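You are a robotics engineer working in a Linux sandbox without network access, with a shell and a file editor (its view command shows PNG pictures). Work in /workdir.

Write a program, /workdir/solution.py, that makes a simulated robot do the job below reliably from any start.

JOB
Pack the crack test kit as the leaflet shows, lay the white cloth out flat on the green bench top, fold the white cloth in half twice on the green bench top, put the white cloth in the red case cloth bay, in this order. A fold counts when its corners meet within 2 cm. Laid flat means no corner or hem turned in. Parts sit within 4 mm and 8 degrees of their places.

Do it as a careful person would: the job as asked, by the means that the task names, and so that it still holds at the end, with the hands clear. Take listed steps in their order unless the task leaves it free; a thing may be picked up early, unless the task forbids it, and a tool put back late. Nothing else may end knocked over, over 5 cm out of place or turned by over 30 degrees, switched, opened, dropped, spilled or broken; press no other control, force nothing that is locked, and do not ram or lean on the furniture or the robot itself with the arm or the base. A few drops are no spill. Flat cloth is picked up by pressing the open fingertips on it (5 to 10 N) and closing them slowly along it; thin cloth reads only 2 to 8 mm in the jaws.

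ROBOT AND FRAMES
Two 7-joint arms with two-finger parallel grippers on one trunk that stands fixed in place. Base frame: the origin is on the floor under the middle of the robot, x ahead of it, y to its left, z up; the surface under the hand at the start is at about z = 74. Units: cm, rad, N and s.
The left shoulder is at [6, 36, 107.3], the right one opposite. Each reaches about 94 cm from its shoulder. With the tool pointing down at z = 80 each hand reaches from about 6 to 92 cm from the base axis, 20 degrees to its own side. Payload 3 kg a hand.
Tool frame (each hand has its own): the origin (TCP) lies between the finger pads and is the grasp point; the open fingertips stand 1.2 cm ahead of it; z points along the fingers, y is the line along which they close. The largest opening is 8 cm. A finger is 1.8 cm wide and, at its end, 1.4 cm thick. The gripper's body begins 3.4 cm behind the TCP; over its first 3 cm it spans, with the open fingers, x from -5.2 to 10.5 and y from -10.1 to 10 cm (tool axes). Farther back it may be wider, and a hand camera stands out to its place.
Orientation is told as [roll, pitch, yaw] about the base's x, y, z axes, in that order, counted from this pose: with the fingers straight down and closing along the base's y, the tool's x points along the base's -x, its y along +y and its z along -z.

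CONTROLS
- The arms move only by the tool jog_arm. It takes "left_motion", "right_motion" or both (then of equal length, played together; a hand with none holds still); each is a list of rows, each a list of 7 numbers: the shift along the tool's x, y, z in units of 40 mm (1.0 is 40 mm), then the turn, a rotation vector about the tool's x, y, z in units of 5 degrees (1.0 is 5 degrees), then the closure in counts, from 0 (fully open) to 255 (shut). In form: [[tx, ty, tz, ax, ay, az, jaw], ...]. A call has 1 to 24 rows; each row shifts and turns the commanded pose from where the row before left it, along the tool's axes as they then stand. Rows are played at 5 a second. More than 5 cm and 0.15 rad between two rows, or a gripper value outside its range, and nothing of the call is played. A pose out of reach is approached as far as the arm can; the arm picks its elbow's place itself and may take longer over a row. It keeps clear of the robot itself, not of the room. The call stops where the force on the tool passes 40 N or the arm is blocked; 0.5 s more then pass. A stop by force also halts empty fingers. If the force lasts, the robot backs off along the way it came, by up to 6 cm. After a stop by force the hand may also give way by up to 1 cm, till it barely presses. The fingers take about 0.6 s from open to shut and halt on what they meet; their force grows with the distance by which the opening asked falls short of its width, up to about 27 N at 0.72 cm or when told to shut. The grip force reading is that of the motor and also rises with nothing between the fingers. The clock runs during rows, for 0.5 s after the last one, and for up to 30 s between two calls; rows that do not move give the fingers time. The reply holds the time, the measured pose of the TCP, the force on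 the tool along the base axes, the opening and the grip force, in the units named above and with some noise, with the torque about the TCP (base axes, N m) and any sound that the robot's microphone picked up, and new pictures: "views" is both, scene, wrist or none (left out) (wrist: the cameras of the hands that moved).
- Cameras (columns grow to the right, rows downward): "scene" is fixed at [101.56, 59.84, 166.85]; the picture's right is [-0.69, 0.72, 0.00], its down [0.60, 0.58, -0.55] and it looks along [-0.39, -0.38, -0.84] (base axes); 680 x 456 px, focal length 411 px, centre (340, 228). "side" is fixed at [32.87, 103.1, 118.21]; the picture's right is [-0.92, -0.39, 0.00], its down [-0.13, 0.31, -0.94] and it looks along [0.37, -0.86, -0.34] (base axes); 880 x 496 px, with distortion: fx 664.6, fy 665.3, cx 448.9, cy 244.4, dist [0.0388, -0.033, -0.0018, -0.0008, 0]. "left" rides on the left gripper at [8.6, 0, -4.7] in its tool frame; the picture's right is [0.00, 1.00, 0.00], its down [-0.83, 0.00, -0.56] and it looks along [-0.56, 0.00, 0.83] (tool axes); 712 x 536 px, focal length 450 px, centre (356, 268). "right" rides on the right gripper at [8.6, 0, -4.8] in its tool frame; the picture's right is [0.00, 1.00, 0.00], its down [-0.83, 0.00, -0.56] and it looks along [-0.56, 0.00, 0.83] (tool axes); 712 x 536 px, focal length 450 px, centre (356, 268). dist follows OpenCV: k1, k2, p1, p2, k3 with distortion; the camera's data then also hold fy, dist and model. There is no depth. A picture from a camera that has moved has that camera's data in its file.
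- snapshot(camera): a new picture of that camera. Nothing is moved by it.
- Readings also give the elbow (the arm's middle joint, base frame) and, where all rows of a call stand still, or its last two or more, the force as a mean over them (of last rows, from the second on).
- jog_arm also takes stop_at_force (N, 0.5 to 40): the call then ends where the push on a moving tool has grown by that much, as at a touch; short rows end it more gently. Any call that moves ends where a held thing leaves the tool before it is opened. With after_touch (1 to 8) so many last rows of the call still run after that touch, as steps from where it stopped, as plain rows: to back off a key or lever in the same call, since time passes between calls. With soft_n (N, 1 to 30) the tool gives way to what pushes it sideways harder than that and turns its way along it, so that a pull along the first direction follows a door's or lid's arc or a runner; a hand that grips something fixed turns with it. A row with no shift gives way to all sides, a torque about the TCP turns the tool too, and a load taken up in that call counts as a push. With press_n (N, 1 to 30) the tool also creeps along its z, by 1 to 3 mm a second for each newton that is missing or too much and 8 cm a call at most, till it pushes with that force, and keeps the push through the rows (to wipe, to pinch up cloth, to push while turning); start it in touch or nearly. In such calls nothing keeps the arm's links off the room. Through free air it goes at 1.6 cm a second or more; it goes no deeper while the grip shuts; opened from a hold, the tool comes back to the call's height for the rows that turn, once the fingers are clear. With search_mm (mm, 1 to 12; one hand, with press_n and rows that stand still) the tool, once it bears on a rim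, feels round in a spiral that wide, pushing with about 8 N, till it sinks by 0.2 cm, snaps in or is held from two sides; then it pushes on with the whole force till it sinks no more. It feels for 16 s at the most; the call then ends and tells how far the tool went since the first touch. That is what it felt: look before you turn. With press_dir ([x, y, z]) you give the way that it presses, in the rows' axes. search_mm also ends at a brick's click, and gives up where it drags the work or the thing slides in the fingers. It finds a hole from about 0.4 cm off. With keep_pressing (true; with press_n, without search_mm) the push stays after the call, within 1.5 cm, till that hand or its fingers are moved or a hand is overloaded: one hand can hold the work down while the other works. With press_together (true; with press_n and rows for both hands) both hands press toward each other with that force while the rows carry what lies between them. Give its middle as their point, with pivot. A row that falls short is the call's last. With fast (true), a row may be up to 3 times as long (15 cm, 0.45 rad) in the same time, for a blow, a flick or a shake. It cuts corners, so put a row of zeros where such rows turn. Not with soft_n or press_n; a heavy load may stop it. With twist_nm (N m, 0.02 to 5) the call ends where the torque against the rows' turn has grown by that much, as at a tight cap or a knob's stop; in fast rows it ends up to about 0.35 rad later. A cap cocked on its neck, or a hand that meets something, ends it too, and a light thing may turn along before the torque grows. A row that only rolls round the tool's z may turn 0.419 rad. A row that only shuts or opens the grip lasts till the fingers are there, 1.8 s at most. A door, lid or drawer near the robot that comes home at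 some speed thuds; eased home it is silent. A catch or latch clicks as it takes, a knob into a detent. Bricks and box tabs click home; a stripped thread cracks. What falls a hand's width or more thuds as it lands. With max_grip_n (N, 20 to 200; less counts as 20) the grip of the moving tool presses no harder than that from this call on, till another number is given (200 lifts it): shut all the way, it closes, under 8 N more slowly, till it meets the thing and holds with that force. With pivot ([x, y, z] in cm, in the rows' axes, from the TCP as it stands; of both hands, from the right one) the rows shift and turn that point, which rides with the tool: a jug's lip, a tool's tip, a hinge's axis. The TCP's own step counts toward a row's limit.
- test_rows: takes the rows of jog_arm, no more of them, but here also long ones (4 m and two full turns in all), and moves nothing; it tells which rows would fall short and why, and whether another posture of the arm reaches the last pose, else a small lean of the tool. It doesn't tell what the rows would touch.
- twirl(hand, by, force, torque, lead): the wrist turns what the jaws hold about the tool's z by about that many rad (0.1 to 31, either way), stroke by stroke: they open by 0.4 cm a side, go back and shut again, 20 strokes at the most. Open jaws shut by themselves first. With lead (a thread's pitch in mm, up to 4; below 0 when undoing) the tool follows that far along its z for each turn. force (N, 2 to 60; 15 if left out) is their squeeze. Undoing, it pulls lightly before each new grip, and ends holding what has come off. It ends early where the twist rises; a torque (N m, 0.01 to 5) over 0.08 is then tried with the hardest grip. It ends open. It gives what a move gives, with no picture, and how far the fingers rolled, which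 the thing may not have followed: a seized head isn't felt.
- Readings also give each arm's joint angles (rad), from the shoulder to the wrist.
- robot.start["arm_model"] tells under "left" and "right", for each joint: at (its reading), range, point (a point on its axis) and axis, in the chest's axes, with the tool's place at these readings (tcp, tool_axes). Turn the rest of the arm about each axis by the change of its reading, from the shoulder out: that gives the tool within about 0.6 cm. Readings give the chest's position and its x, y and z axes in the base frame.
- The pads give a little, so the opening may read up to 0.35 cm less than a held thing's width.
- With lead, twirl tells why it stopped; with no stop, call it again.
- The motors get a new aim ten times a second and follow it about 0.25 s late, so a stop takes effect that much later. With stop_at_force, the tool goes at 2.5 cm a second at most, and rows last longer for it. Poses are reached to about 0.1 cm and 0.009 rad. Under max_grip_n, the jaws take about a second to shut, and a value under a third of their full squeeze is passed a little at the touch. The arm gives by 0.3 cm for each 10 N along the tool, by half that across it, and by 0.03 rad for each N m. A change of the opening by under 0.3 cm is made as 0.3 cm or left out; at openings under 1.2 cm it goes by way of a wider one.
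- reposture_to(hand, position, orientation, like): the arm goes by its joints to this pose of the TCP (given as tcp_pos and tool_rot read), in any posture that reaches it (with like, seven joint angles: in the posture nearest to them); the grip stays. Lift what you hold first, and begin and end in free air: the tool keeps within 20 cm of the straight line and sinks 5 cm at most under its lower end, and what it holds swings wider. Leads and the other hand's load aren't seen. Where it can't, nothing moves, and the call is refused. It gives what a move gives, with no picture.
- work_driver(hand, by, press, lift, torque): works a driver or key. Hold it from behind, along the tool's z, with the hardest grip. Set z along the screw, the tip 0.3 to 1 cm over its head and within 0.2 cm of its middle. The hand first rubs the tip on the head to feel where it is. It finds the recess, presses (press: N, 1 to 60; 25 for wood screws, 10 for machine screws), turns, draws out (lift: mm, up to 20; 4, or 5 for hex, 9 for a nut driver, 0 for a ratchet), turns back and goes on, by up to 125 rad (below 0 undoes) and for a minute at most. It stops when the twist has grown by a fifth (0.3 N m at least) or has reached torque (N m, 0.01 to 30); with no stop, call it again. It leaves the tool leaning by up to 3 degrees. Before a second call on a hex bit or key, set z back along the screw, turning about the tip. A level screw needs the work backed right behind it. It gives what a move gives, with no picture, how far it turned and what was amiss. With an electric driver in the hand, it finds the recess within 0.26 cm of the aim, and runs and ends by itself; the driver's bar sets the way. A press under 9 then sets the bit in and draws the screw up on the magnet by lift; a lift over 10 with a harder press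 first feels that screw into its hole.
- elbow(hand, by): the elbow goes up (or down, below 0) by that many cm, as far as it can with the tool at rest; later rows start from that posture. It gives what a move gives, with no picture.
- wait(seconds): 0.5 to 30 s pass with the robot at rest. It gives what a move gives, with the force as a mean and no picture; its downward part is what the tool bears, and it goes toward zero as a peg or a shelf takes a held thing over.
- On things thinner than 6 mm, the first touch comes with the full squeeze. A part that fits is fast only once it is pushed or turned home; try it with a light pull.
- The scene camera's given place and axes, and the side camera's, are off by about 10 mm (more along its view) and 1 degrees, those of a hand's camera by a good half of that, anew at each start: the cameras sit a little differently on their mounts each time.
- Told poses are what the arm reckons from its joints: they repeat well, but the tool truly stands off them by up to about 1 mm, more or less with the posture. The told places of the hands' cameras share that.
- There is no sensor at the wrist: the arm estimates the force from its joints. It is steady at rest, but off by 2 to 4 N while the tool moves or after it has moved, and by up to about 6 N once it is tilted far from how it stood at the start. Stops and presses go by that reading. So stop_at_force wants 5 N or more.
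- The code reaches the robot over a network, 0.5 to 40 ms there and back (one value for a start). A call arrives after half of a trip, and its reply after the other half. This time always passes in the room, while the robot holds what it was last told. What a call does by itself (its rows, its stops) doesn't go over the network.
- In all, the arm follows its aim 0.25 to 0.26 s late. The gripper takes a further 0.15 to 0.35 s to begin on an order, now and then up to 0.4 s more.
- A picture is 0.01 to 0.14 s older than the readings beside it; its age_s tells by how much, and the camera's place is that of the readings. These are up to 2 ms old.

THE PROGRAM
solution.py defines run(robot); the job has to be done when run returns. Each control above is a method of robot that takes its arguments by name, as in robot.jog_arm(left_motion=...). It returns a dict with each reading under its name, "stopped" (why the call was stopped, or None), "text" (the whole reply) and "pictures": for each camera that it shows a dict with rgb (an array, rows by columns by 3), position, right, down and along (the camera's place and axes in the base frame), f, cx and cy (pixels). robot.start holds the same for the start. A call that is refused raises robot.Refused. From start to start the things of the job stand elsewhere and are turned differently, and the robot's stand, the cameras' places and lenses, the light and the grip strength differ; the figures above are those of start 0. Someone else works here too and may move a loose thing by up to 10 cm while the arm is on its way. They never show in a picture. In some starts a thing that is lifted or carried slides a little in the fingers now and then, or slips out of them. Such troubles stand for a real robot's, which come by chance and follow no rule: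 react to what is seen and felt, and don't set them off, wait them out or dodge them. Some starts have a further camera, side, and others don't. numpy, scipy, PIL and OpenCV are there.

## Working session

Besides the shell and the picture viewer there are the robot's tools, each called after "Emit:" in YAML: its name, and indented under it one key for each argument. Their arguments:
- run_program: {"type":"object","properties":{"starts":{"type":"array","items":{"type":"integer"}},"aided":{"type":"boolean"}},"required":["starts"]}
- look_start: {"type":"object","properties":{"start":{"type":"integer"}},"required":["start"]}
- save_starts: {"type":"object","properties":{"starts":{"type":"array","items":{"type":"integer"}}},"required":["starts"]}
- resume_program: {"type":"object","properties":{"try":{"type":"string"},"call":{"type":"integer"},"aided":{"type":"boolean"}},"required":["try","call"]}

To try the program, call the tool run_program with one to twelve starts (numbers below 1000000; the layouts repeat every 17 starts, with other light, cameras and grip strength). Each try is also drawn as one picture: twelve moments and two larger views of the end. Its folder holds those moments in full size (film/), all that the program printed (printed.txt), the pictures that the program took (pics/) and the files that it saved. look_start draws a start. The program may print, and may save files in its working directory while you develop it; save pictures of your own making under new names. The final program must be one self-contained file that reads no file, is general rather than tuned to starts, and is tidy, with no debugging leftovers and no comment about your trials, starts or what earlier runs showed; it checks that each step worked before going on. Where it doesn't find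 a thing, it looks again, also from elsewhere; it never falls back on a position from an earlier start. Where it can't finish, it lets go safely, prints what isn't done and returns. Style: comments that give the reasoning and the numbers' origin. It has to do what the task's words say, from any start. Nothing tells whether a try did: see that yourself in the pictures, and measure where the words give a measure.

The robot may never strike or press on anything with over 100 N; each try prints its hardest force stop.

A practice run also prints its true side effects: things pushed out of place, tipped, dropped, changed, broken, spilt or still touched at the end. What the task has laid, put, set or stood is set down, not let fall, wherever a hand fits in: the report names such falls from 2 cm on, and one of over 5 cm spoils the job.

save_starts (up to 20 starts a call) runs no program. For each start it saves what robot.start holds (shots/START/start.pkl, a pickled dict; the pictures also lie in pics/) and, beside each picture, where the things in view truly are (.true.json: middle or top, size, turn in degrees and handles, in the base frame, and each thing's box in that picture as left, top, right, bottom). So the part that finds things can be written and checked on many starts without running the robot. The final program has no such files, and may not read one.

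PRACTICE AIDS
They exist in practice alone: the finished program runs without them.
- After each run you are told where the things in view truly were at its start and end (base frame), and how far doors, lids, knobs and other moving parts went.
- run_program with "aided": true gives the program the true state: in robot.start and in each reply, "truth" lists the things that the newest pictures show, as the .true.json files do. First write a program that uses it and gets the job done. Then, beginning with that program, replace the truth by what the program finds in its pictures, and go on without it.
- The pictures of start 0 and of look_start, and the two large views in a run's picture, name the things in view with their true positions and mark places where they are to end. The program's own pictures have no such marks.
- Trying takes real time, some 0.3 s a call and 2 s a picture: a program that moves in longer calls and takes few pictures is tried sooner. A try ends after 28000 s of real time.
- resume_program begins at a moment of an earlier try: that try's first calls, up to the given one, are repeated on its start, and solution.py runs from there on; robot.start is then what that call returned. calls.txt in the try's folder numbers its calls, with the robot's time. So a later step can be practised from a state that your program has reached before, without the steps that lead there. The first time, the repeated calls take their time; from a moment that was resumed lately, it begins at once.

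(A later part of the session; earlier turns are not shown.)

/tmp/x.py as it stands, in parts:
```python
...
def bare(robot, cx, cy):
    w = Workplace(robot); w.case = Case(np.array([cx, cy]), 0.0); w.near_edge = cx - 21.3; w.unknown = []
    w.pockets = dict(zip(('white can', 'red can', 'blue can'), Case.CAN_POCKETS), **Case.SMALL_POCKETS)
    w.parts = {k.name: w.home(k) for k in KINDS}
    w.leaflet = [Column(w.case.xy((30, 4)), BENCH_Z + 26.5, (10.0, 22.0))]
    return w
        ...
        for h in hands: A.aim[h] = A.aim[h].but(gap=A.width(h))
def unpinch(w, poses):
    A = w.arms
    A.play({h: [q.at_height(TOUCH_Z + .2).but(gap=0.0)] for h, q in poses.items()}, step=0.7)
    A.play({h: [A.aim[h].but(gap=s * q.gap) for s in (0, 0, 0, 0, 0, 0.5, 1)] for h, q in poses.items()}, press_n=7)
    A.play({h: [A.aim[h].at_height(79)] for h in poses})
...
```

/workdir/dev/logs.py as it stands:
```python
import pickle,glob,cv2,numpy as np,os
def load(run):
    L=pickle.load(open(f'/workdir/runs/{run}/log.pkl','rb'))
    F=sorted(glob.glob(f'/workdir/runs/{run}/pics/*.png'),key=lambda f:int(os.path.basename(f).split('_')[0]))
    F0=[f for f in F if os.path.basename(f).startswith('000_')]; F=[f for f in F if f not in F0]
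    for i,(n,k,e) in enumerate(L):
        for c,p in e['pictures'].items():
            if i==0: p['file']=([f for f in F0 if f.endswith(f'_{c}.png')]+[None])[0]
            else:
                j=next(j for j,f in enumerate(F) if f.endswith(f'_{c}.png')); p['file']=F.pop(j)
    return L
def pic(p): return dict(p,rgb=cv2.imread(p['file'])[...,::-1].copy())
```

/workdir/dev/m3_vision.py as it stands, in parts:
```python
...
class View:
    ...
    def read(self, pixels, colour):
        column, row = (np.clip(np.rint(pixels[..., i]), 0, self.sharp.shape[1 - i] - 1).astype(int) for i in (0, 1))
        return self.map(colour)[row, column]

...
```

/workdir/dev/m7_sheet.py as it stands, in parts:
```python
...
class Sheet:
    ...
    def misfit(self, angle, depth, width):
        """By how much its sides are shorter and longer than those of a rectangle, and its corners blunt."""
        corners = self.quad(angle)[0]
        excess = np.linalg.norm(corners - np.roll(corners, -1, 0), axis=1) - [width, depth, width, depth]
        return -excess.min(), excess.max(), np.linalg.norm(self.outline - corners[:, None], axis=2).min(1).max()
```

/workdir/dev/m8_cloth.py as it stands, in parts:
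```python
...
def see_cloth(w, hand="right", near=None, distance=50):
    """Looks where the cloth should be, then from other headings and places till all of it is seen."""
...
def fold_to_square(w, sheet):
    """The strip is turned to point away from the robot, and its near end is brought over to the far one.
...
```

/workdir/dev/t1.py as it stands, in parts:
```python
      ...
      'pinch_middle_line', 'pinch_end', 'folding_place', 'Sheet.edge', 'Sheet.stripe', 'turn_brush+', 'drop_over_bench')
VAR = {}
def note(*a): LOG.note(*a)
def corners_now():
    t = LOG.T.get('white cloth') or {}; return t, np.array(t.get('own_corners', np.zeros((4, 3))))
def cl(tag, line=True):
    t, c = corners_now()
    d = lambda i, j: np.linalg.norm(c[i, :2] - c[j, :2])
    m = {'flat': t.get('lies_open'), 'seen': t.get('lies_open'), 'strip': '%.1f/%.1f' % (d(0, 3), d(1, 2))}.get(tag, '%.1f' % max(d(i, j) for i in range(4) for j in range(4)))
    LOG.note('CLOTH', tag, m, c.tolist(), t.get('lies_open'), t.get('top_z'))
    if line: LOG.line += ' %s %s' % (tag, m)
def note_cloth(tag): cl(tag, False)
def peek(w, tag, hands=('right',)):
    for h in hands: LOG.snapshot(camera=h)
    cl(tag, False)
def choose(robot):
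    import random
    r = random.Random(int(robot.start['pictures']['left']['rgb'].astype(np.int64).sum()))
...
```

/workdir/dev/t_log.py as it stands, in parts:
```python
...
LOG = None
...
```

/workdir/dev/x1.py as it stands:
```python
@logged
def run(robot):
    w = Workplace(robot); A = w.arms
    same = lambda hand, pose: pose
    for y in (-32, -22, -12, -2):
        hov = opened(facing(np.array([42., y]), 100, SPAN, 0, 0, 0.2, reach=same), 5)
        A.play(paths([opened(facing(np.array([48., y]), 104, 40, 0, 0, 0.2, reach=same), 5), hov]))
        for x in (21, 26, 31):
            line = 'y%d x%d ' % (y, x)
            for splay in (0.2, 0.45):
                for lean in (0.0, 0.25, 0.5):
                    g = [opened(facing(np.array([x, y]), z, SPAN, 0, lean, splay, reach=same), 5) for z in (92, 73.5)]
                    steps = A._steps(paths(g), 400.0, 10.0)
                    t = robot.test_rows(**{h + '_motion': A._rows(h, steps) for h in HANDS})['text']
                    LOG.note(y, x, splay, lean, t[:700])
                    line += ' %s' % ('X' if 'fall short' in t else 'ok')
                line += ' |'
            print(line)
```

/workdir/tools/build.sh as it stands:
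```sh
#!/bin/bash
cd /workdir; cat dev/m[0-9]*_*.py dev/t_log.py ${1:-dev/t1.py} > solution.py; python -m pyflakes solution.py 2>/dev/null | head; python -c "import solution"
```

```bash
cd /workdir && sed -n 298,346p dev/m8_cloth.py && cat dev/m1_motion.py
```

```text
        for y in w.case.middle[1] + np.arange(-43, -56, -1.0):
            stations = paths([facing(np.array([w.near_edge + ahead, y]), TOUCH_Z, span, turns=turns, reach=level_reach)
                              for ahead, span in ((22, 35), (x - 3, 35), (x + 4, 38))])
            room = min(Postures("left", stations["left"]).clearance(w.obstacles()).min(), 1.4)
            options.append((room, y, max(poses[-1].tilt for poses in stations.values())))
        _, y, tilt = max(options)
        if tilt < 0.26:
            break
    return x, y


def spread(w, styles):
    """Hangs the cloth by the two corners in front of the bench, draws the hem taut, and wipes the cloth
    over the bench's edge. A hem that touched down on the top first would stay tucked under."""
    turns = [side * styles[hand][0] * math.pi / 4 for hand, side in zip(HANDS, (1, -1))]
    arms, edge, (end, y) = w.arms, w.near_edge, laying_place(w, turns)
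    left, right = (arms.aim[hand].p[:2] for hand in HANDS)
    apart = np.linalg.norm(left - right)
    # What is left of the hem between the hands: a diagonal pinch takes up more of it than one along the side hem.
    taut = CLOTH_SIDE - sum(gap + 0.55 if diagonal else 1.1 for diagonal, gap in styles.values())
    span = np.clip(apart, taut - 3.3, taut - 0.3)

    def held(x, z, span, **options):
        return facing(np.array([edge + x, y]), z, span, turns=turns, **options)

    half_way = ((left + right) / 2 + [edge + 14, y]) / 2
    carry(w, [facing(half_way, 100, (span + apart) / 2, (bearing_of(left - right) - math.pi / 2) / 3, turns=turns),
              held(14, 114, span), held(-3.2, 114, span)], 3.0)
    for _ in range(2):
        if span < taut:
            carry(w, [held(-3.2, 114, taut + 3.2)], 0.4, stop_at_force=6)
            span = arms.aim["left"].p[1] - arms.aim["right"].p[1]
    span -= 0.7
    note("span", span, taut, end)
    outward, down = dict(zip(HANDS, map(heading, turns))), held(end, TOUCH_Z, span, reach=lambda hand, pose: pose)

    def landing(ahead, out, height, lean):
        return {hand: level_reach(hand, leaned(pose.moved(at([ahead, 0] + out * outward[hand], height)), lean * outward[hand]))
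                for hand, pose in down.items()}

    # The tips that stick out under the fingers roll under if they touch while hanging straight, so they are swung
    # outward. The way in is shallow, since slack left by a steep one would stay as a pleat along the hem.
    shorter, back = max(gap for _, gap in styles.values()) - NARROW, VAR["back"].pop(0)
    note("back", back)
    carry(w, [held(x, z - shorter, span) for x, z in ((-3.2, 114), (-3.2, 105), (11.5, 103), (0.62 * end, 75.2 + 0.44 * end))]
          + [landing(-5, 0, 2.6, 0.45)], 2.0)
    carry(w, [landing(0, 0, 1.0 + back / 2, 0.45)], 1.0)
    peek(w, "over", HANDS)
    carry(w, [landing(0, 0.8 - back, 0.4, 0.0)], 0.8)
import math
from dataclasses import dataclass, replace

import cv2
import numpy as np
from scipy import ndimage
from scipy.optimize import least_squares
from scipy.spatial.transform import Rotation

BENCH_Z = 74.0
HANDS = ("left", "right")
OTHER = {"left": "right", "right": "left"}
SHOULDER = {"left": np.array([6.0, 36.0, 107.3]), "right": np.array([6.0, -36.0, 107.3])}
TOOL_DOWN = np.diag([-1.0, 1.0, -1.0])
UP = np.array([0.0, 0.0, 1.0])
FINGERTIP = 1.2
FELL_SHORT = "the arm fell short"


class Unfinished(Exception):
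    """A step cannot be completed."""


def unit(v):
    v = np.asarray(v, float)
    return v / np.maximum(np.linalg.norm(v, axis=-1, keepdims=True), 1e-9)


def heading(angle):
    return np.array([math.cos(angle), math.sin(angle)])


def wrap(angle, period=2 * math.pi):
    return (angle + period / 2) % period - period / 2


def at(xy, z):
    return np.array([xy[0], xy[1], z], float)


def turn_z(angle):
    c, s = math.cos(angle), math.sin(angle)
    return np.array([[c, -s, 0.0], [s, c, 0.0], [0.0, 0.0, 1.0]])


@dataclass(frozen=True)
class Pose:
    """A tool pose: place of the TCP, heading, forward tilt of the fingers, sideways roll, opening."""
    p: np.ndarray
    yaw: float = 0.0
    tilt: float = 0.0
    roll: float = 0.0
    gap: float = 8.0

    @property
    def axes(self):
        angles = np.stack(np.broadcast_arrays(self.roll, -self.tilt, self.yaw), -1)
        return Rotation.from_euler("xyz", angles).as_matrix() @ TOOL_DOWN

    def but(self, **changes):
        return replace(self, **changes)

    def moved(self, by):
        return replace(self, p=self.p + by)

    def at_height(self, z):
        return replace(self, p=at(self.p, z))

    def toward(self, other, share):
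        return Pose(*(a + (b - a) * share for a, b in zip(
            (self.p, self.yaw, self.tilt, self.roll, self.gap),
            (other.p, other.yaw, other.tilt, other.roll, other.gap))))


class Arms:
    def __init__(self, robot):
        self.robot = robot
        self.reply = robot.start
        self.aim = {}
        for hand in HANDS:
            self.aim[hand] = Pose(np.zeros(3))
            gap = 0.0 if self.reply[hand + "_grip_force"] > 5 else min(8.0, self.width(hand) + 0.02)
            self.aim[hand] = self.measured(hand).but(gap=gap)

    def width(self, hand):
        return self.reply[hand + "_width"]

    def force(self, hand):
        return np.array(self.reply.get(hand + "_mean force", self.reply[hand + "_wrist_force"]), float)

    def measured(self, hand):
        roll, pitch, yaw = self.reply[hand + "_tool_rot"]
        aim = self.aim[hand]
        return Pose(np.array(self.reply[hand + "_tcp_pos"], float), aim.yaw + wrap(yaw - aim.yaw), -pitch, roll, aim.gap)

    def _steps(self, paths, step, turn):
        now = {hand: self.aim[hand] for hand in paths}
        steps = []
        for goals in zip(*paths.values()):
            goals = dict(zip(paths, goals))
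            count = 1
            for hand, goal in goals.items():
                a = now[hand]
                angle = math.hypot(abs(goal.yaw - a.yaw) + abs(goal.roll - a.roll), goal.tilt - a.tilt)
                count = max(count, math.ceil(np.linalg.norm(goal.p - a.p) / step - 1e-6), math.ceil(angle / turn))
            steps += [{hand: now[hand].toward(goals[hand], i / count) for hand in goals} for i in range(1, count + 1)]
            now = goals
        return steps

    def _rows(self, hand, steps):
        rows, before = [], self.aim[hand]
        for poses in steps:
            pose, axes = poses[hand], before.axes
            turn = Rotation.from_matrix(axes.T @ pose.axes).as_rotvec(degrees=True)
            closure = min(255.0, max(0.0, 255 * (1 - pose.gap / 8)))
            rows.append([float(v) for v in (*(axes.T @ (pose.p - before.p) / 4), *(turn / 5), closure)])
            before = pose
        return rows

    def _follow(self, hand, now):
        """Where the arm fell short or crept, later rows count from where it is. Errors under 0.25 cm
        and 0.013 rad are only the joints' friction, and the command itself is still the aim."""
        aim = self.aim[hand]
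        if np.linalg.norm(aim.p - now.p) > 0.25:
            aim = aim.but(p=now.p)
        if Rotation.from_matrix(aim.axes.T @ now.axes).magnitude() > 0.013:
            aim = now.but(p=aim.p)
        self.aim[hand] = aim

    def play(self, paths, step=4.0, turn=0.13, **options):
        """Moves the hands through their lists of poses, in step. Returns why it stopped, or None."""
        steps = self._steps(paths, step, turn)
        for first in range(0, len(steps), 24):
            chunk = steps[first:first + 24]
            lines = {hand: [self.aim[hand]] + [poses[hand] for poses in chunk] for hand in paths}
            self.reply = self.robot.jog_arm(**{hand + "_motion": self._rows(hand, chunk) for hand in paths}, **options)
            stopped = self.reply["stopped"]
            if "press_n" not in options and any(np.linalg.norm(self.measured(hand).p - line[-1].p) > 2.0 for hand, line in lines.items()):
                stopped = stopped or FELL_SHORT
            for hand, line in lines.items():
                self.aim[hand] = line[-1]
                now = self.measured(hand)
                if stopped:
                    fine = [a.toward(b, s) for a, b in zip(line, line[1:]) for s in np.linspace(0, 1, 11)]
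                    self.aim[hand] = min(fine, key=lambda q: np.linalg.norm(q.p - now.p) + 5 * abs(q.yaw - now.yaw) + 5 * abs(q.tilt - now.tilt))
                self._follow(hand, now)
            if stopped:
                return stopped
        return None

    def would_reach(self, paths):
        steps = self._steps(paths, 400.0, 10.0)
        return "fall short" not in self.robot.test_rows(**{hand + "_motion": self._rows(hand, steps) for hand in paths})["text"]

    def twist(self, hand):
        """How far the upper arm has rolled from elbow up, or the forearm beyond the 0.7 rad that sideways leans need.
        The arm lets both drift to keep other joints off their ends."""
        joints = self.reply[hand + "_joint angles"]
        return max(abs(joints[2]), abs(joints[4]) - 0.7)

    def reposture(self, hand, pose, like):
        try:
            self.reply = self.robot.reposture_to(hand=hand, position=pose.p.tolist(), orientation=[pose.roll, -pose.tilt, pose.yaw], like=like)
        except self.robot.Refused:
            return
        self.aim[hand] = pose.but(gap=self.aim[hand].gap)
        self._follow(hand, self.measured(hand))

    def move(self, hand, *poses, **options):
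        return self.play({hand: list(poses)}, **options)

    def set_gap(self, hand, gap, **options):
        self.aim[hand] = self.aim[hand].but(gap=gap)
        return self.move(hand, self.aim[hand], **options)
```

```bash
cd /workdir && cat dev/m7_sheet.py dev/t_log.py && cat tools/shot.py tools/cc.py && python3 tools/cc.py 056_87 196 206
```

```text
# ---------------------------------------------------------------- seeing the cloth

CLOTH_SIDE = 37.0
STRIPE = 0.85
CELL = 0.1


def left_of(v):
    return np.array([-v[1], v[0]])


def bearing_of(v):
    return math.atan2(v[1], v[0])


def line_through(points):
    line = cv2.fitLine(points.astype(np.float32), cv2.DIST_HUBER, 0.1, 0.01, 0.01).ravel().astype(float)
    return line[2:], line[:2]


def crossing(first, second):
    (p, u), (q, v) = first, second
    return p + u * ((q - p) @ left_of(v)) / (u @ left_of(v))


@dataclass(frozen=True)
class Corner:
    """A corner of the cloth's outline, the ways its two legs run, and how unlike a true corner it is."""
    xy: np.ndarray
    legs: tuple
    doubt: float


class Sheet:
    """The cloth from above. The pictures are projected on the level z between the places low and high,
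    each spot from the one that sees it most steeply; the cloth is the largest pale patch off the columns."""

    def __init__(self, views, low, high, z, columns=()):
        self.low = np.array(low)
        xs, ys = (np.arange(a, b, CELL) for a, b in zip(low, high))
        spots = lattice(xs, ys, [z]).reshape(len(xs), len(ys), 3)
        steepest, cover, self.light, self.blue = np.zeros((4, len(xs), len(ys)), np.float32)
        for view in views:
            pixels = np.clip(view.project(spots), -9, 9999).astype(np.float32)
            pale = (1 - view.map("bench")) * (1 - view.map("red")) * (1 - view.map("dark"))
            free, pale, tones = (cv2.remap(layer, pixels, None, cv2.INTER_LINEAR) for layer in (view.map("free"), pale, view.tones))
            steep = (free > 0.99) * unit(view.eye - spots)[..., 2]
            better = steep > steepest
            steepest[better], cover[better] = steep[better], pale[better]
            self.light[better], self.blue[better] = tones[better, 2], tones[better, 1] - tones[better, 0]
        coarse = spots[::5, ::5]
        taken = np.min([np.ones(coarse.shape[:2])] + [column.distance(coarse) for column in columns], axis=0) < 0.4
        cover[np.kron(taken, np.ones((5, 5), bool))[:len(xs), :len(ys)]] = 0
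        patches, _ = ndimage.label(ndimage.binary_opening(cv2.GaussianBlur(cover, (0, 0), 1) > 0.5, iterations=2))
        self.mask = ndimage.binary_fill_holes(patches == 1 + np.bincount(patches.ravel(), minlength=2)[1:].argmax())
        self.area = self.mask.sum() * CELL ** 2
        # Less than half the twice folded cloth is no cloth.
        self.found = self.area > CLOTH_SIDE ** 2 / 8
        self.whole = self.found and not (ndimage.binary_dilation(self.mask, iterations=4) & (steepest == 0)).any()
        if self.found:
            contour = max(cv2.findContours(self.mask.astype(np.uint8), cv2.RETR_EXTERNAL, cv2.CHAIN_APPROX_NONE)[0], key=len)
            ring = ndimage.gaussian_filter1d(self.low + CELL * contour[:, 0, ::-1], 1.5, axis=0, mode="wrap")
            run = np.r_[0, np.cumsum(np.linalg.norm(np.diff(ring, axis=0), axis=1))]
            self.outline = np.transpose([np.interp(np.arange(0, run[-1], CELL), run, ring[:, i]) for i in (0, 1)])
            self.middle = self.low + CELL * np.argwhere(self.mask).mean(0)
            self.depth = CELL * ndimage.distance_transform_edt(self.mask)

    def read(self, layer, xy):
        return ndimage.map_coordinates(layer, np.moveaxis((xy - self.low) / CELL, -1, 0), order=1)

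    def profile(self, layer, xy, along, steps):
        """The layer along a line through xy, as a mean over 1.2 cm across it."""
        return self.read(layer, xy + steps[:, None, None] * along + np.linspace(-0.6, 0.6, 7)[:, None] * left_of(along)).mean(1)

    def edge(self, xy, outward):
        """How far outward from xy the cloth ends; 0 where no edge is seen within 4 cm."""
        steps = np.arange(-4, 4.01, CELL / 2)
        covered = self.profile(self.mask.astype(float), xy, outward, steps) > 0.5
        return steps[covered].max() if covered.any() and not covered[-1] else 0.0

    def stripe(self, xy, along):
        """How far along from xy the middle of the nearest blue stripe lies."""
        steps = np.arange(-4, 4.01, CELL / 2)
        blue = ndimage.gaussian_filter1d(self.profile(self.blue, xy, along, steps), STRIPE / CELL)
        return steps[np.argmax(np.where(np.abs(steps) < 2.5, blue, -9))]

    def inner_spots(self, depth):
        """Spots 1 cm apart that lie at least this far inside the outline."""
        return self.low + np.argwhere(self.depth[::10, ::10] > depth) * 10 * CELL

    def corners(self):
        """The outline's corners, the likeliest first. A true corner is square, its hems are straight and
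        the pattern runs along them; where a crease meets a hem, that hem runs slantwise into the corner."""
        ring, reach, corners = self.outline, round(3.5 / CELL), []
        ahead, back = (unit(np.roll(ring, shift, 0) - ring) for shift in (-reach, reach))
        sharpness = np.where(self.read(self.depth, ring + ahead + back) > 0, dot(ahead, back), -1)
        for index in np.flatnonzero((sharpness > -0.6) & (sharpness == ndimage.maximum_filter1d(sharpness, reach, mode="wrap"))):
            sides = [ring[(index + way * np.arange(6, reach)) % len(ring)] for way in (1, -1)]
            lines = [line_through(side) for side in sides]
            legs = tuple(u * np.sign(u @ (p - ring[index])) for p, u in lines)
            if abs(legs[0] @ legs[1]) < 0.7:
                xy, steps = crossing(*lines), np.arange(0.5, 3.7, 0.2)
                light = self.read(self.light, xy + steps[:, None, None] * legs[0] + steps[:, None] * legs[1])
                slantwise = (light - light.mean(0) - light.mean(1)[:, None] + light.mean()).std()
                crooked = max(np.std((side - p) @ left_of(u)) for side, (p, u) in zip(sides, lines))
                corners.append(Corner(xy, legs, abs(legs[0] @ legs[1]) / 0.3 + slantwise / 0.03 + crooked / 0.1))
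        return sorted(corners, key=lambda corner: corner.doubt)

    def quad(self, angle):
        """The four sides' crossings, near left, near right, far right and far left for one who faces about
        the heading angle, and the heading that is truly square to the cloth."""
        middle, _, degrees = cv2.minAreaRect(self.outline.astype(np.float32))
        angle += wrap(math.radians(degrees) - angle, math.pi / 2)
        local = (self.outline - middle) @ turn_z(angle)[:2, :2]
        local /= np.abs(local).max(0)
        lines = [line_through(self.outline[(local[:, axis] * sign > 0) & (np.abs(local[:, 1 - axis]) < np.minimum(0.8, np.abs(local[:, axis])))])
                 for axis, sign in ((1, 1), (0, -1), (1, -1), (0, 1))]
        corners = np.array([crossing(lines[i], lines[(i + 1) % 4]) for i in range(4)])
        return corners, bearing_of(corners[2] + corners[3] - corners[0] - corners[1])

    def misfit(self, angle, depth, width):
        """By how much its sides are shorter and longer than those of a rectangle, and its corners blunt."""
        corners = self.quad(angle)[0]
        excess = np.linalg.norm(corners - np.roll(corners, -1, 0), axis=1) - [width, depth, width, depth]
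        return -excess.min(), excess.max(), np.linalg.norm(self.outline - corners[:, None], axis=2).min(1).max()


import pickle, traceback
class Logged:
    """dev only: logs every call; truth goes to the log and is hidden from the program"""
    def __init__(s, robot):
        s._r = robot; s.start = robot.start; s.Refused = robot.Refused; s.log = []; s.notes = []; s.T = {}; s.t = 0; s.cap = 1e9; s.line = ''; s.add('start', {}, robot.start)
    def add(s, name, k, r):
        e = {a: b for a, b in r.items() if a != 'pictures'}
        e['pictures'] = {c: {a: b for a, b in p.items() if a != 'rgb'} for c, p in (r.get('pictures') or {}).items()}
        s.log.append((name, k, e)); s.t = r.get('t', s.t)
        for t in r.get('truth') or []: s.T[t['name']] = t
        if r.get('stopped'): s.note('STOP', r['stopped'][:200])
    def note(s, *a):
        with np.printoptions(precision=2, suppress=True, linewidth=200):
            s.notes.append('[%d %.0fs] ' % (len(s.log) - 1, s.t) + ' '.join('%.2f' % v if isinstance(v, float) else str(v) for v in a))
    def __getattr__(s, name):
        def f(**k):
            if s.t > s.cap: raise RuntimeError('cap')
            r = getattr(s._r, name)(**k); s.add(name, k, r); return r
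        return f
    def save(s):
        pickle.dump(s.log, open('log.pkl', 'wb')); open('notes.txt', 'w').write('\n'.join(s.notes) + '\n')

LOG = None
def short(v):
    if isinstance(v, Part): return '%s%s%s' % (v.kind.name, np.round(v.foot, 2).tolist(), ('y%.2f' % v.yaw if v.kind.half_length else '') + ('' if v.axes[2, 2] > .999 else ' up%s' % np.round(v.axes[:, 2], 2).tolist()))
    if isinstance(v, Pose): return 'P%s y%.2f t%.2f r%.2f g%.1f' % (np.round(v.p, 1).tolist(), v.yaw, v.tilt, v.roll, v.gap)
    if isinstance(v, Case): return 'case%s %.3f' % (np.round(v.middle, 2).tolist(), v.yaw)
    if isinstance(v, Kind): return v.name
    if isinstance(v, (float, np.floating)): return '%.2f' % v
    if isinstance(v, np.ndarray): return str(np.round(v, 2).tolist()) if v.size <= 12 else 'arr'
    if isinstance(v, (tuple, list)): return '(' + ' '.join(short(a) for a in v[:6]) + ')'
    if isinstance(v, dict): return '{' + ' '.join('%s:%s' % (a, short(b)) for a, b in v.items()) + '}'
    if isinstance(v, (str, bool, int, np.bool_, np.integer)) or v is None: return str(v)
    return getattr(v, 'brief', '-')

def traced(f, name, args=False):
    def g(*a, **k):
        r = f(*a, **k); LOG.note(name, short([x for x in a if short(x) != '-']) if args else '', '->', short(r)); return r
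    return g

def trace(*names):
    for n in names:
        args = n.endswith('+'); n = n.rstrip('+')
        if '.' in n:
            c, m = n.split('.'); setattr(globals()[c], m, traced(getattr(globals()[c], m), n, args))
        else: globals()[n] = traced(globals()[n], n, args)

def logged(go):
    def run(robot):
        global LOG
        LOG = Logged(robot)
        try: go(LOG)
        except Exception: LOG.note(traceback.format_exc()); LOG.line += ' ' + traceback.format_exc().strip().split('\n')[-1][:90]
        finally: LOG.save(); print(LOG.line)
    return run
"""shot.py out cols scale run:call ... -> montage of the pictures of these calls, prints cloth truth"""
import sys; sys.path.insert(0,'/workdir/dev')
from logs import *
out,cols,scale=sys.argv[1],int(sys.argv[2]),float(sys.argv[3]); ims=[]; cache={}
for a in sys.argv[4:]:
    r,cs=a.split(':')
    if r not in cache: cache[r]=load(os.path.basename(glob.glob('/workdir/runs/'+r.replace('_','_start'))[0]))
    L=cache[r]
    for c in cs.split(','):
        i=int(c)
        while i>0 and not L[i][2]['pictures']: i-=1
        for p in L[i][2]['pictures'].values():
            im=cv2.resize(cv2.imread(p['file']),(int(712*scale),int(536*scale)),interpolation=cv2.INTER_AREA); cv2.putText(im,'%s:%d'%(r,i),(3,14),0,.5,(0,255,255),1); ims.append(im)
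        if os.environ.get('T'):
            for t in L[i][2].get('truth') or []:
                if t['name'].endswith(os.environ['T']): print(r,i,t.get('own_corners') or t['centre'],t.get('lies_open',t.get('tilt')),t.get('top_z',''))
ims+=[ims[0]*0]*(-len(ims)%cols)
cv2.imwrite(out,np.vstack([np.hstack(ims[i:i+cols]) for i in range(0,len(ims),cols)]))
"""cc.py run a b: compact two-hand listing with the cloth's corners"""
import sys,pickle,glob,numpy as np
run,a,b=sys.argv[1].replace('_','_start'),int(sys.argv[2]),int(sys.argv[3]); H=sys.argv[4] if len(sys.argv)>4 else 'lr'
L=pickle.load(open(f'/workdir/runs/{run}/log.pkl','rb'))
f=lambda v:'('+' '.join('%.1f'%x for x in v)+')'
for i in range(a,min(b+1,len(L))):
    n,k,e=L[i]
    if n=='snapshot': print(i,'snap',k['camera']); continue
    s='%d %d%s t%.0f'%(i,max([len(v) for x,v in k.items() if 'motion' in x]+[0]),'p' if 'press_n' in k else '',e.get('t',0))
    for h in ('left','right'):
        if h[0] in H and h+'_tcp_pos' in e: s+=' %s%s r%.2f w%.2f F%.0f'%(h[0].upper(),f(e[h+'_tcp_pos']),e[h+'_tool_rot'][0],e[h+'_width'],e[h+'_wrist_force'][2])
    for t in e.get('truth') or []:
        if t['name']=='white cloth': s+=' '+''.join(c+f(p) for c,p in zip('ABCD',t['own_corners']))
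    print(s+(' STOP' if e.get('stopped') else '')+(' SHORT' if 'reach' in e.get('text','') else ''))
196 13p t365 L(36.0 52.0 110.0) r-0.00 w8.00 F-2 R(53.8 -14.7 75.5) r0.00 w8.00 F6 A(45.8 4.6 74.1)B(44.7 -32.7 74.3)C(45.1 -33.6 74.1)D(44.8 3.9 74.1)
197 16p t369 L(36.0 52.0 110.0) r-0.00 w8.00 F-1 R(67.5 -8.6 75.5) r0.00 w8.00 F5 A(47.8 -15.7 74.1)B(84.9 -18.5 74.3)C(85.8 -18.3 74.1)D(48.4 -16.8 74.1)
198 4 t370 L(36.0 52.0 110.0) r-0.00 w8.00 F-1 R(67.4 -8.7 87.7) r-0.00 w8.00 F1 A(47.9 -15.7 74.1)B(85.0 -18.5 74.4)C(85.9 -18.2 74.1)D(48.4 -16.8 74.1)
199 14 t374 L(36.0 52.0 110.0) r-0.00 w8.00 F-0 R(65.0 -8.7 109.5) r0.01 w8.00 F-0 A(47.9 -15.7 74.1)B(85.0 -18.5 74.4)C(85.9 -18.2 74.1)D(48.4 -16.8 74.1)
200 snap right
201 14 t378 L(36.0 52.0 110.0) r-0.00 w8.00 F-0 R(52.8 -15.8 88.0) r-0.01 w6.20 F2 A(47.9 -15.7 74.1)B(85.0 -18.5 74.4)C(85.9 -18.2 74.1)D(48.4 -16.8 74.1)
202 17 t382 L(53.3 -0.6 88.0) r0.00 w6.30 F-1 R(52.8 -15.8 88.0) r-0.01 w6.20 F-1 A(47.9 -15.7 74.1)B(85.0 -18.5 74.4)C(85.9 -18.2 74.1)D(48.4 -16.8 74.1)
203 snap left
204 snap right
205 3 t383 L(54.5 -0.5 77.9) r0.00 w6.30 F-1 R(52.9 -15.6 77.9) r-0.00 w6.20 F2 A(47.9 -15.7 74.1)B(85.0 -18.5 74.4)C(85.9 -18.2 74.1)D(48.4 -16.8 74.1)
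206 3 t384 L(54.5 -0.5 76.2) r0.00 w6.30 F2 R(52.9 -15.6 76.0) r-0.00 w6.20 F1 A(47.9 -15.5 74.1)B(85.0 -18.5 74.3)C(85.9 -18.2 74.1)D(48.5 -16.6 74.1)
```

```bash
cd /workdir && cat dev/m2_room.py && sed -n 1,157p dev/m5_place.py
```

```text
# ---------------------------------------------------------------- reach and clearance

@dataclass(frozen=True)
class Column:
    """An obstacle that stands on the bench: a box with rounded corners, up to the height top."""
    middle: np.ndarray
    top: float
    half: tuple = (0.0, 0.0)
    radius: float = 0.0
    yaw: float = 0.0

    def distance(self, points):
        local = np.abs((points[..., :2] - self.middle) @ turn_z(self.yaw)[:2, :2]) - self.half
        beside = np.linalg.norm(np.maximum(local, 0), axis=-1) + np.minimum(local.max(-1), 0) - self.radius
        above = points[..., 2] - self.top
        return np.hypot(np.maximum(beside, 0), np.maximum(above, 0)) + np.minimum(np.maximum(beside, above), 0)


def lattice(*axes):
    return np.stack(np.meshgrid(*axes, indexing="ij"), -1).reshape(-1, len(axes))


# The rigid part of the hand in the tool frame: body, connector, camera with its bracket.
HAND_POINTS = np.vstack([lattice([-1.7, 1.7], np.linspace(-10.3, 10.3, 11), [-3.4]),
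                         lattice([-2.4, 2.4], np.linspace(-10.3, 10.3, 11), [-5.5, -9.5]),
                         lattice([-3.2, 3.2], np.linspace(-10.0, 10.0, 7), [-13.0]),
                         lattice([-5.2, -3.6], [-1.5, 0.0, 1.5], [-4.0, -6.3, -8.6]),
                         lattice([7.4, 9.2, 11.1], [-2.1, 0.0, 2.1], [-4.7, -6.7, -8.8]),
                         lattice([4.8], [-2.0, 2.0], [-7.0])])


def finger_points(gap):
    section = np.array([[0.0, 1.2], [1.4, 1.2], [1.4, -0.3], [2.0, -1.5], [2.6, -2.7]])
    return np.array([[x, side * (gap / 2 + y), z] for x in (-0.9, 0.9) for side in (-1, 1) for y, z in section])


def dot(a, b):
    return (a * b).sum(-1)


class Postures:
    """How an arm stands, elbow up, for each of a list of tool poses (link lengths from arm_model)."""

    def __init__(self, hand, poses):
        p, yaw, tilt, roll = (np.array(v) for v in zip(*((q.p, q.yaw, q.tilt, q.roll) for q in poses)))
        self.p, self.axes, self.gap = p, Pose(p, yaw, tilt, roll).axes, max(q.gap for q in poses)
        fingers = self.axes[..., 2]
        flange = p - 20.7 * fingers
        wrist = flange + 8.8 * unit(SHOULDER[hand] - flange)
        for _ in range(3):
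            span = np.linalg.norm(wrist - SHOULDER[hand], axis=-1)
            line = unit(wrist - SHOULDER[hand])
            left = unit(np.cross(UP, line))
            # Upper arm (32.7) and forearm (39.3) form a triangle; the forearm's axis is 0.21 rad steeper.
            drop = np.arccos(np.clip((39.3 ** 2 + span ** 2 - 32.7 ** 2) / (78.6 * span), -1, 1))[:, None] + 0.21
            forearm = np.cos(drop) * line - np.sin(drop) * np.cross(line, left)
            hinge = np.cross(forearm, fingers)
            # The wrist's hinge is square to forearm and fingers. It stays level when they are in line.
            level = np.abs(dot(fingers, left)) < 0.15
            across = unit(np.where(level[:, None], left - dot(left, fingers)[:, None] * fingers, hinge))
            wrist = flange - 8.8 * np.cross(fingers, across)
        twist = yaw + wrap(np.arctan2(-dot(across, self.axes[..., 0]), dot(across, self.axes[..., 1])) - yaw)
        twist *= 1 if hand == "left" else -1
        bend = np.arctan2(dot(hinge, across), dot(forearm, fingers))
        # Margins in cm (a rad counts 10): elbow stretched or folded, the last joint's ends, wrist bent
        # too far either way, and a hinge that stands on end.
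        self.elbow_spare = np.minimum(71.3 - span, span - 27.0)
        self.spare = np.min([self.elbow_spare, 10 * (1.9 - twist), 10 * (twist + 3.45), 10 * (2.25 - bend),
                             10 * (bend - np.where(level, -0.3, 0.3)), 10 * dot(across, left) - 2], axis=0)
        # Balls that cover the wrist, its housing (13 cm to the arm's left) and the forearm.
        back, side, self.radii = np.array([(0, 0, 5.6), (0, 4, 5.3), (0, 8.5, 5.0), (7, 8, 4.2), (14, 7, 4.0),
                                           (20, 3, 5.5), (27, 0, 6.0)]).T
        self.balls = wrist[:, None] - back[:, None] * forearm[:, None] + side[:, None] * across[:, None]

    def clearance(self, columns, load=None):
        """The least distance of the arm, and of a load's points (tool frame), from the obstacles.
        These are solid down to the bench, so a clear pose can also be reached straight from above."""
        local = np.vstack([HAND_POINTS, finger_points(self.gap)] + ([] if load is None else [load]))
        points = np.concatenate([self.p[:, None] + local @ self.axes.transpose(0, 2, 1), self.balls], 1)
        radii = np.r_[np.zeros(len(local)), self.radii]
        over_bench = points[:, :len(HAND_POINTS), 2].min(1) - BENCH_Z
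        return np.min([over_bench] + [(column.distance(points) - radii).min(1) for column in columns], axis=0)


def between(a, b):
    count = math.ceil(max(np.linalg.norm(b.p - a.p) / 2.0, abs(b.yaw - a.yaw) / 0.2, abs(b.tilt - a.tilt) / 0.2, 1))
    return [a.toward(b, i / count) for i in range(count + 1)]


def route(hand, start, goal, columns, load=None, margin=1.5):
    """Up, across and down: the lowest way that clears everything by the margin."""
    options = []
    for z in np.arange(min(start.p[2], goal.p[2]), max(start.p[2], goal.p[2], 120.0) + 1, 1.5):
        ends = [q.at_height(max(z, q.p[2])) for q in (start, goal)]
        options.append((Postures(hand, between(*ends)).clearance(columns, load).min(), ends))
        if options[-1][0] >= margin:
            break
    return max(options, key=lambda option: option[0])[1] + [goal]


CAMERA_PLACE = np.array([8.6, 0.0, -4.75])
CAMERA_AXIS = np.array([-0.556, 0.0, 0.831])
CAMERA_SLANT = 0.59


def looking(hand, xy, distance, yaw):
    """The pose from which the hand's camera sees xy in its middle, as steeply as the arm allows."""
    poses = [Pose(np.zeros(3), yaw, slant - CAMERA_SLANT) for slant in sorted(np.arange(-0.4, 0.91, 0.05), key=abs)]
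    poses = [q.but(p=at(xy, BENCH_Z) - q.axes @ (CAMERA_PLACE + distance * CAMERA_AXIS)) for q in poses]
    return poses[np.argmax(np.minimum(Postures(hand, poses).spare, 1.0))]


# ---------------------------------------------------------------- the workplace

PARKED = {"left": Pose(np.array([36.0, 52.0, 110.0])), "right": Pose(np.array([36.0, -52.0, 110.0]))}
# The joints there with the elbow up; the arms are mirror images, so one list does for both.
PARKED_JOINTS = [-0.49, -0.85, 0.0, 2.6, 0.0, 1.4, -0.49]
# Where the hand camera looks, from the case's middle, and with which heading.
CASE_VIEWS = [((4, -2), 1.2), ((4, -2), -0.2), ((4, -4), -1.6), ((10, -6), -3.0)]
PART_VIEWS = [((15, -32), -3.3), ((-8, -32), -3.1), ((0, -32), -1.5)]
FURTHER_VIEWS = [[((0, -5), -1.0), ((12, -22), -0.3), ((-5, -48), -1.0)], [((18, -45), -0.6), ((-5, 20), 0.0), ((-8, -25), 0.3)]]
FOUND = 0.5
# Until the parts are found, anything as tall as a can may stand anywhere.
ANYWHERE = [Column(np.array([65.0, 0.0]), BENCH_Z + 15.5, (45.0, 80.0))]


class Workplace:
    """The robot, and what it has seen of the bench."""

    def __init__(self, robot):
        self.robot, self.arms = robot, Arms(robot)
        self.cameras = {hand: Camera() for hand in HANDS}
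        self.case, self.near_edge, self.pockets = None, None, {}
        self.parts, self.overview = {}, []
        self.leaflet = []
        self.unknown = ANYWHERE
        self.doing = 0

    def obstacles(self, without=None):
        parts = [part.column for name, part in self.parts.items() if name != without]
        return parts + self.leaflet + self.unknown + (self.case.columns if self.case else [])

    def travel(self, hand, goal, load=None, without=None, margin=3.0):
        """Takes a hand to a pose through free air. Returns why it stopped, or None."""
        return self.arms.move(hand, *route(hand, self.arms.aim[hand], goal, self.obstacles(without), load, margin), turn=0.145)

    def park(self, hand):
        arms = self.arms
        stuck = np.linalg.norm(arms.aim[hand].p - PARKED[hand].p) > 3 and self.travel(hand, PARKED[hand])
        if stuck:
            arms.move(hand, arms.aim[hand].at_height(PARKED[hand].p[2]))
        if stuck or arms.twist(hand) > 0.4:
            arms.reposture(hand, PARKED[hand], PARKED_JOINTS)

    def go(self, hand, goal):
        """The same for an empty hand that works alone; the other one makes way first."""
        self.park(OTHER[hand])
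        stopped = FELL_SHORT if self.arms.twist(hand) > 1.25 else self.travel(hand, goal)
        if stopped != FELL_SHORT:
            return stopped
        self.park(hand)
        return self.travel(hand, goal)

    def look(self, hand):
        picture = self.robot.snapshot(camera=hand)["pictures"][hand]
        return View(picture, self.cameras[hand], self.arms.measured(hand).but(gap=self.arms.width(hand)))

    def look_at(self, hand, xy, distance, yaw):
        poses = [looking(hand, xy, distance + farther, yaw) for farther in (0, 4, 8, 12)]
        self.go(hand, poses[np.argmax(np.minimum(Postures(hand, poses).clearance(self.obstacles()), 3.0))])
        return self.look(hand)

    def find_case(self):
        """Finds the case, and calibrates the left camera on it. Returns the views."""
        for xy in [(50, 26), (62, 26), (50, 10), (50, 42), (55, -5)]:
            views = [self.look_at("left", xy, 48, 0.0)]
            case, support = search_case(views)
            if support > 0.35:
                views += [self.look_at("left", case.xy(offset), 39, yaw) for offset, yaw in CASE_VIEWS]
                case, support = calibrate(views, case, (1.0, 1.0, 0.05), self.parts.values())
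                if support > 0.6:
                    self.case = case
                    return views
        raise Unfinished("the case is not to be seen")

    def follow_case(self):
        """Finds the case again, as it may have been moved; what is packed has gone along. Returns the views."""
        views = [self.look_at("left", self.case.xy((2, -2)), 44, yaw) for yaw in (0.0, -1.0)]
        case, support = self.case.fitted(views, self.parts.values())
        if support < 0.6:
            case, support = search_case(views)
        if support < 0.4:
            raise Unfinished("the case is not to be seen")
        self.case = case
        self.parts = {name: self.home(part.kind) if part.sunk else part for name, part in self.parts.items()}
        return views

    def calibrate_right_camera(self):
        for distance in (44, 50):
            views = [self.look_at("right", self.case.xy((3, -5)), distance, yaw) for yaw in (0.4, 1.4)]
            if calibrate(views, self.case, (0, 0, 0), self.parts.values())[1] > 0.85:
                return

    def survey(self):
        """Finds everything but the cloth."""
        views = self.find_case()
        self.read_tags(views)
        self.leaflet = search_leaflet(views, self.case)[0]
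        self.calibrate_right_camera()
        self.find_parts(KINDS)
        self.leaflet, score = search_leaflet(views + self.overview, self.case)
        if score < FOUND:
            self.leaflet = [Column(self.case.xy((32, 4)), BENCH_Z + 26.5, (12.0, 30.0))]
        self.near_edge, score = search_near_edge(views + self.overview, self.case)
        if score < FOUND:
            raise Unfinished("the bench's near edge is not to be seen")

    def read_tags(self, views):
        """Each can belongs in the pocket that is tagged with its colour."""
        spots = np.array([at(self.case.xy(tag), Case.CAN_FOAM) for tag in Case.TAGS])[:, None] + lattice([0], [-1, 0, 1], [0])
        colours = ("blue", "red", "white")
        shares = agreement(views, lambda eye: [(colour, spots) for colour in colours])
        self.pockets = {colour + " can": Case.CAN_POCKETS[share.argmax()] for colour, share in zip(colours, shares)}
        if len(set(self.pockets.values())) < 3:
            raise Unfinished("the pockets' tags cannot be told apart")
        self.pockets.update(Case.SMALL_POCKETS)

    def home(self, kind):
        """The part as it is to sit in its pocket."""
        pocket = self.pockets[kind.name]
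        rim = Case.CAN_FOAM if pocket in Case.CAN_POCKETS else Case.LOW_FOAM
        return Part(kind, at(self.case.xy(pocket), Case.FLOOR), turn_z(self.case.yaw), rim - Case.FLOOR)

    def others(self, kind):
        return [part for name, part in self.parts.items() if name != kind.name]

    def resting_places(self):
        """Points, 0.4 cm apart, of the bench and of the case's floor and foam."""
        xy = self.case.middle + lattice(np.arange(-22, 41, 0.4), np.arange(-70, 36, 0.4))
        places = np.c_[xy, np.full(len(xy), BENCH_Z)]
        places[self.case.footprint.distance(places) < 0, 2] = Case.FLOOR
        for foam in self.case.columns[-2:]:
            places[foam.distance(places) < 0, 2] = foam.top
        return places

    def find_parts(self, kinds):
        """Finds these parts, on the bench at first, then in the case too and from further places."""
        for kind in kinds:
            self.parts.pop(kind.name, None)
        self.overview, self.unknown, places = [], ANYWHERE, self.resting_places()
        for round_, spots in enumerate([PART_VIEWS] + FURTHER_VIEWS):
            self.overview += [self.look_at("left", self.case.xy(offset), 48, yaw) for offset, yaw in spots]
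            for kind in kinds:
                if kind.name not in self.parts:
                    self._find_part(kind, places if round_ else places[places[:, 2] == BENCH_Z], round_ > 0)
            if len(self.parts) == len(KINDS):
                self.unknown = []
                return
        raise Unfinished("not to be seen: " + ", ".join(kind.name for kind in kinds if kind.name not in self.parts))

    def _find_part(self, kind, places, thorough):
        best = None, 0.0
        for attitude in attitudes(kind):
            if best[1] < 0.8:
                best = max(best, search_part(kind, self.overview, places, attitude, self.others(kind)), key=lambda found: found[1])
        if best[1] > (FOUND if thorough else 0.65):
            self.parts[kind.name] = best[0]
```

```bash
cd /workdir && python3 - <<'E'
import re
s=open('dev/x_util.py').read()
s=s.replace('def unpinch(w, poses):','def old_unpinch(w, poses):')
s+='''
VAR = {}
def note(*a): LOG.note(*a); print(LOG.notes[-1])
def note_cloth(tag):
    t = LOG.T.get('white cloth') or {}; c = np.array(t.get('own_corners', np.zeros((4, 3))))
    print(len(LOG.log) - 1, tag, ' '.join(x + str(v) for x, v in zip('ABCD', c)), t.get('top_z'), 'max %.2f' % max(np.linalg.norm(a - b) for a in c for b in c))
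def peek(w, tag, hands=('right',)):
    for h in hands: LOG.snapshot(camera=h)
    note_cloth(tag)
SETUPS = {(53, -16): (55.48, 30.09, [-0.4035,0.4145,0.1043,0.0006,0.0043,-0.0045], [0.3432,0.2456,0.3825,-0.0021,-0.0031,0.0002])}
def setup(robot, cx, cy, L, R):
    w = bare(robot, cx, cy); w.cameras['left'].mount = np.array(L); w.cameras['right'].mount = np.array(R); return w
S87 = (55.48, 30.09, [-0.4035,0.4145,0.1043,0.0006,0.0043,-0.0045], [0.3432,0.2456,0.3825,-0.0021,-0.0031,0.0002])
S99 = (45.44, 34.97, [-0.0038,-0.5558,0.1919,0.0007,-0.0045,0.0017], [0.0238,-0.3383,-0.3573,0.0067,-0.0085,0.0044])
S90 = (55.55, 35.15, [-0.2866,0.2935,-0.8333,0.0025,-0.0032,-0.0119], [-0.0714,0.1231,0.7066,0.0111,0.0006,-0.0038])
'''
open('dev/x_util.py','w').write(s)
open('dev/x1.py','w').write('''
@logged
def run(robot):
    w = setup(robot, *S87); VAR.update(outer=0.6, span=4.8, force=20, over=0.0)
    sheet = see_cloth(w, near=np.array([66.0, -8.0]), distance=44)
    q = sheet.quad; sheet.quad = lambda a: q(0.0)
    s = fold_to_square(w, sheet); note_cloth('end'); print(s.misfit(0, 18.5, 18.5))
''')
E
cat dev/x_util.py dev/x1.py > /tmp/x.py; bash tools/build.sh /tmp/x.py; grep -n "class Camera" -A25 dev/m3_vision.py | head -60
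```

```text
21:class Camera:
22-    """What is learnt about a hand's camera: how it sits off its told place (shift and turn, in its
23-    own axes), and the colour in which it sees the bench."""
24-
25-    def __init__(self):
26-        self.mount = np.zeros(6)
27-        self.bench = None
28-
29-
30-class View:
31-    """One picture, with the pose of the hand that took it."""
32-
33-    def __init__(self, picture, camera, hand_pose):
34-        self.picture, self.camera, self.hand_pose = picture, camera, hand_pose
35-        self.sharp = cv2.GaussianBlur(picture["rgb"].astype(np.float32), (0, 0), 0.7)
36-        red, green, blue = np.moveaxis(np.log(cv2.GaussianBlur(self.sharp, (0, 0), 0.9) + 4), -1, 0)
37-        tones = np.stack([red - green, blue - green, (red + green + blue) / 3], -1)
38-        greenish = (tones[..., 0] < -0.08) & (tones[..., 1] < 0.02) & (tones[..., 1] > -0.6)
39-        if greenish.mean() > 0.08 or camera.bench is None:
40-            camera.bench = np.median(tones[greenish] if greenish.any() else tones[0], axis=0)
41-        self.tones = tones - camera.bench
42-        self.maps = {"free": self._beside_fingers()}
43-
44-    def _beside_fingers(self):
45-        free = np.zeros(self.sharp.shape[:2], np.uint8)
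46-        free[3:-3, 3:-3] = 1
```

Emit:
resume_program:
  try: "056_start87"
  call: 199
  aided: true

```text
start 87: the program ran to its end; ended at 420 s after 31 calls; force stops 0; side effects: none; picture: runs/058_start87/film.png
truly, at the start (base frame, cm): blue cleaner can middle [62.7, -0.9, 81.5], turned 39.0 degrees; red dye can middle [53.6, 5.8, 81.5], turned -50.0 degrees; white developer can middle [44.2, 0.7, 81.5], turned -156.0 degrees; inspection torch middle [71.4, 9.2, 79.6], turned 99.0 degrees; stand magnifier middle [55.2, -7.4, 76.3], turned -77.0 degrees; brass block brush middle [42.8, -10.8, 76.0], turned -20.0 degrees; white cloth middle [60.1, -25.0, 74.6], its own corners [[48.9, -22.8, 74.2], [40.4, -38.3, 74.1], [73.2, -30.1, 74.1], [80.2, -10.2, 74.1]], 54% lying open; green bench top top [65.5, 0.0, 74.0], turned -90.0 degrees; red case cloth bay top [50.9, 33.8, 74.4], turned -90.0 degrees; red case middle [55.5, 30.0, 76.4], turned -90.0 degrees; test kit leaflet middle [86.1, 32.7, 87.3], turned -89.0 degrees
truly, at the end (base frame, cm): blue cleaner can middle [67.5, 40.4, 81.9], turned 40.0 degrees; red dye can middle [67.5, 31.0, 81.9], turned -62.0 degrees; white developer can middle [67.6, 21.5, 81.9], turned -158.0 degrees; inspection torch middle [59.7, 18.6, 80.0], turned 110.0 degrees; stand magnifier middle [53.6, 18.7, 76.7], turned -77.0 degrees; brass block brush middle [44.6, 18.7, 76.4], turned 90.0 degrees; white cloth middle [48.8, -9.5, 74.7], its own corners [[47.3, -17.2, 75.7], [56.3, -19.2, 74.3], [57.8, -18.9, 74.1], [48.0, -17.7, 74.7]], 25% lying open; green bench top top [65.5, 0.0, 74.0], turned -90.0 degrees; red case cloth bay top [50.9, 33.8, 74.4], turned -90.0 degrees
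6 before A[ 47.9 -15.7  74.1] B[ 85.  -18.5  74.4] C[ 85.9 -18.2  74.1] D[ 48.4 -16.8  74.1] 75.6 max 38.08
13 pinched A[ 49.8 -15.5  74.3] B[ 82.6 -19.3  74.3] C[ 83.5 -19.   74.1] D[ 49.8 -15.6  74.1] 77.3 max 33.88
[13 395s] widths 0.22 0.30
15 drawn A[ 33.  -15.9  89.2] B[ 56.2 -19.1  74.3] C[ 57.7 -18.8  74.1] D[ 33.3 -16.3  88.5] 91.8 max 29.09
[18 402s] far end [ 56.15 -18.48] 0.00 {'left': np.float64(-0.9500000000000108), 'right': np.float64(-2.350000000000006)}
18 far end A[ 48.6 -16.   79.4] B[ 56.3 -19.1  74.3] C[ 57.7 -18.8  74.1] D[ 48.4 -16.4  79. ] 81.9 max 10.90
21 landed A[ 49.7 -16.9  74.8] B[ 56.3 -19.1  74.3] C[ 57.7 -18.8  74.1] D[ 49.3 -17.3  74.5] 77.4 max 8.54
24 opened A[ 47.2 -17.1  75.8] B[ 56.1 -19.2  74.3] C[ 57.6 -18.9  74.1] D[ 48.  -17.7  74.7] 77.8 max 10.69
27 drawn away A[ 47.3 -17.2  75.7] B[ 56.3 -19.2  74.3] C[ 57.8 -18.9  74.1] D[ 48.  -17.7  74.7] 77.8 max 10.76
31 end A[ 47.3 -17.2  75.7] B[ 56.3 -19.2  74.3] C[ 57.8 -18.9  74.1] D[ 48.  -17.7  74.7] 77.8 max 10.76
(np.float64(0.6868978764644176), np.float64(1.4874070170542204), np.float64(1.0152566933086224))
```

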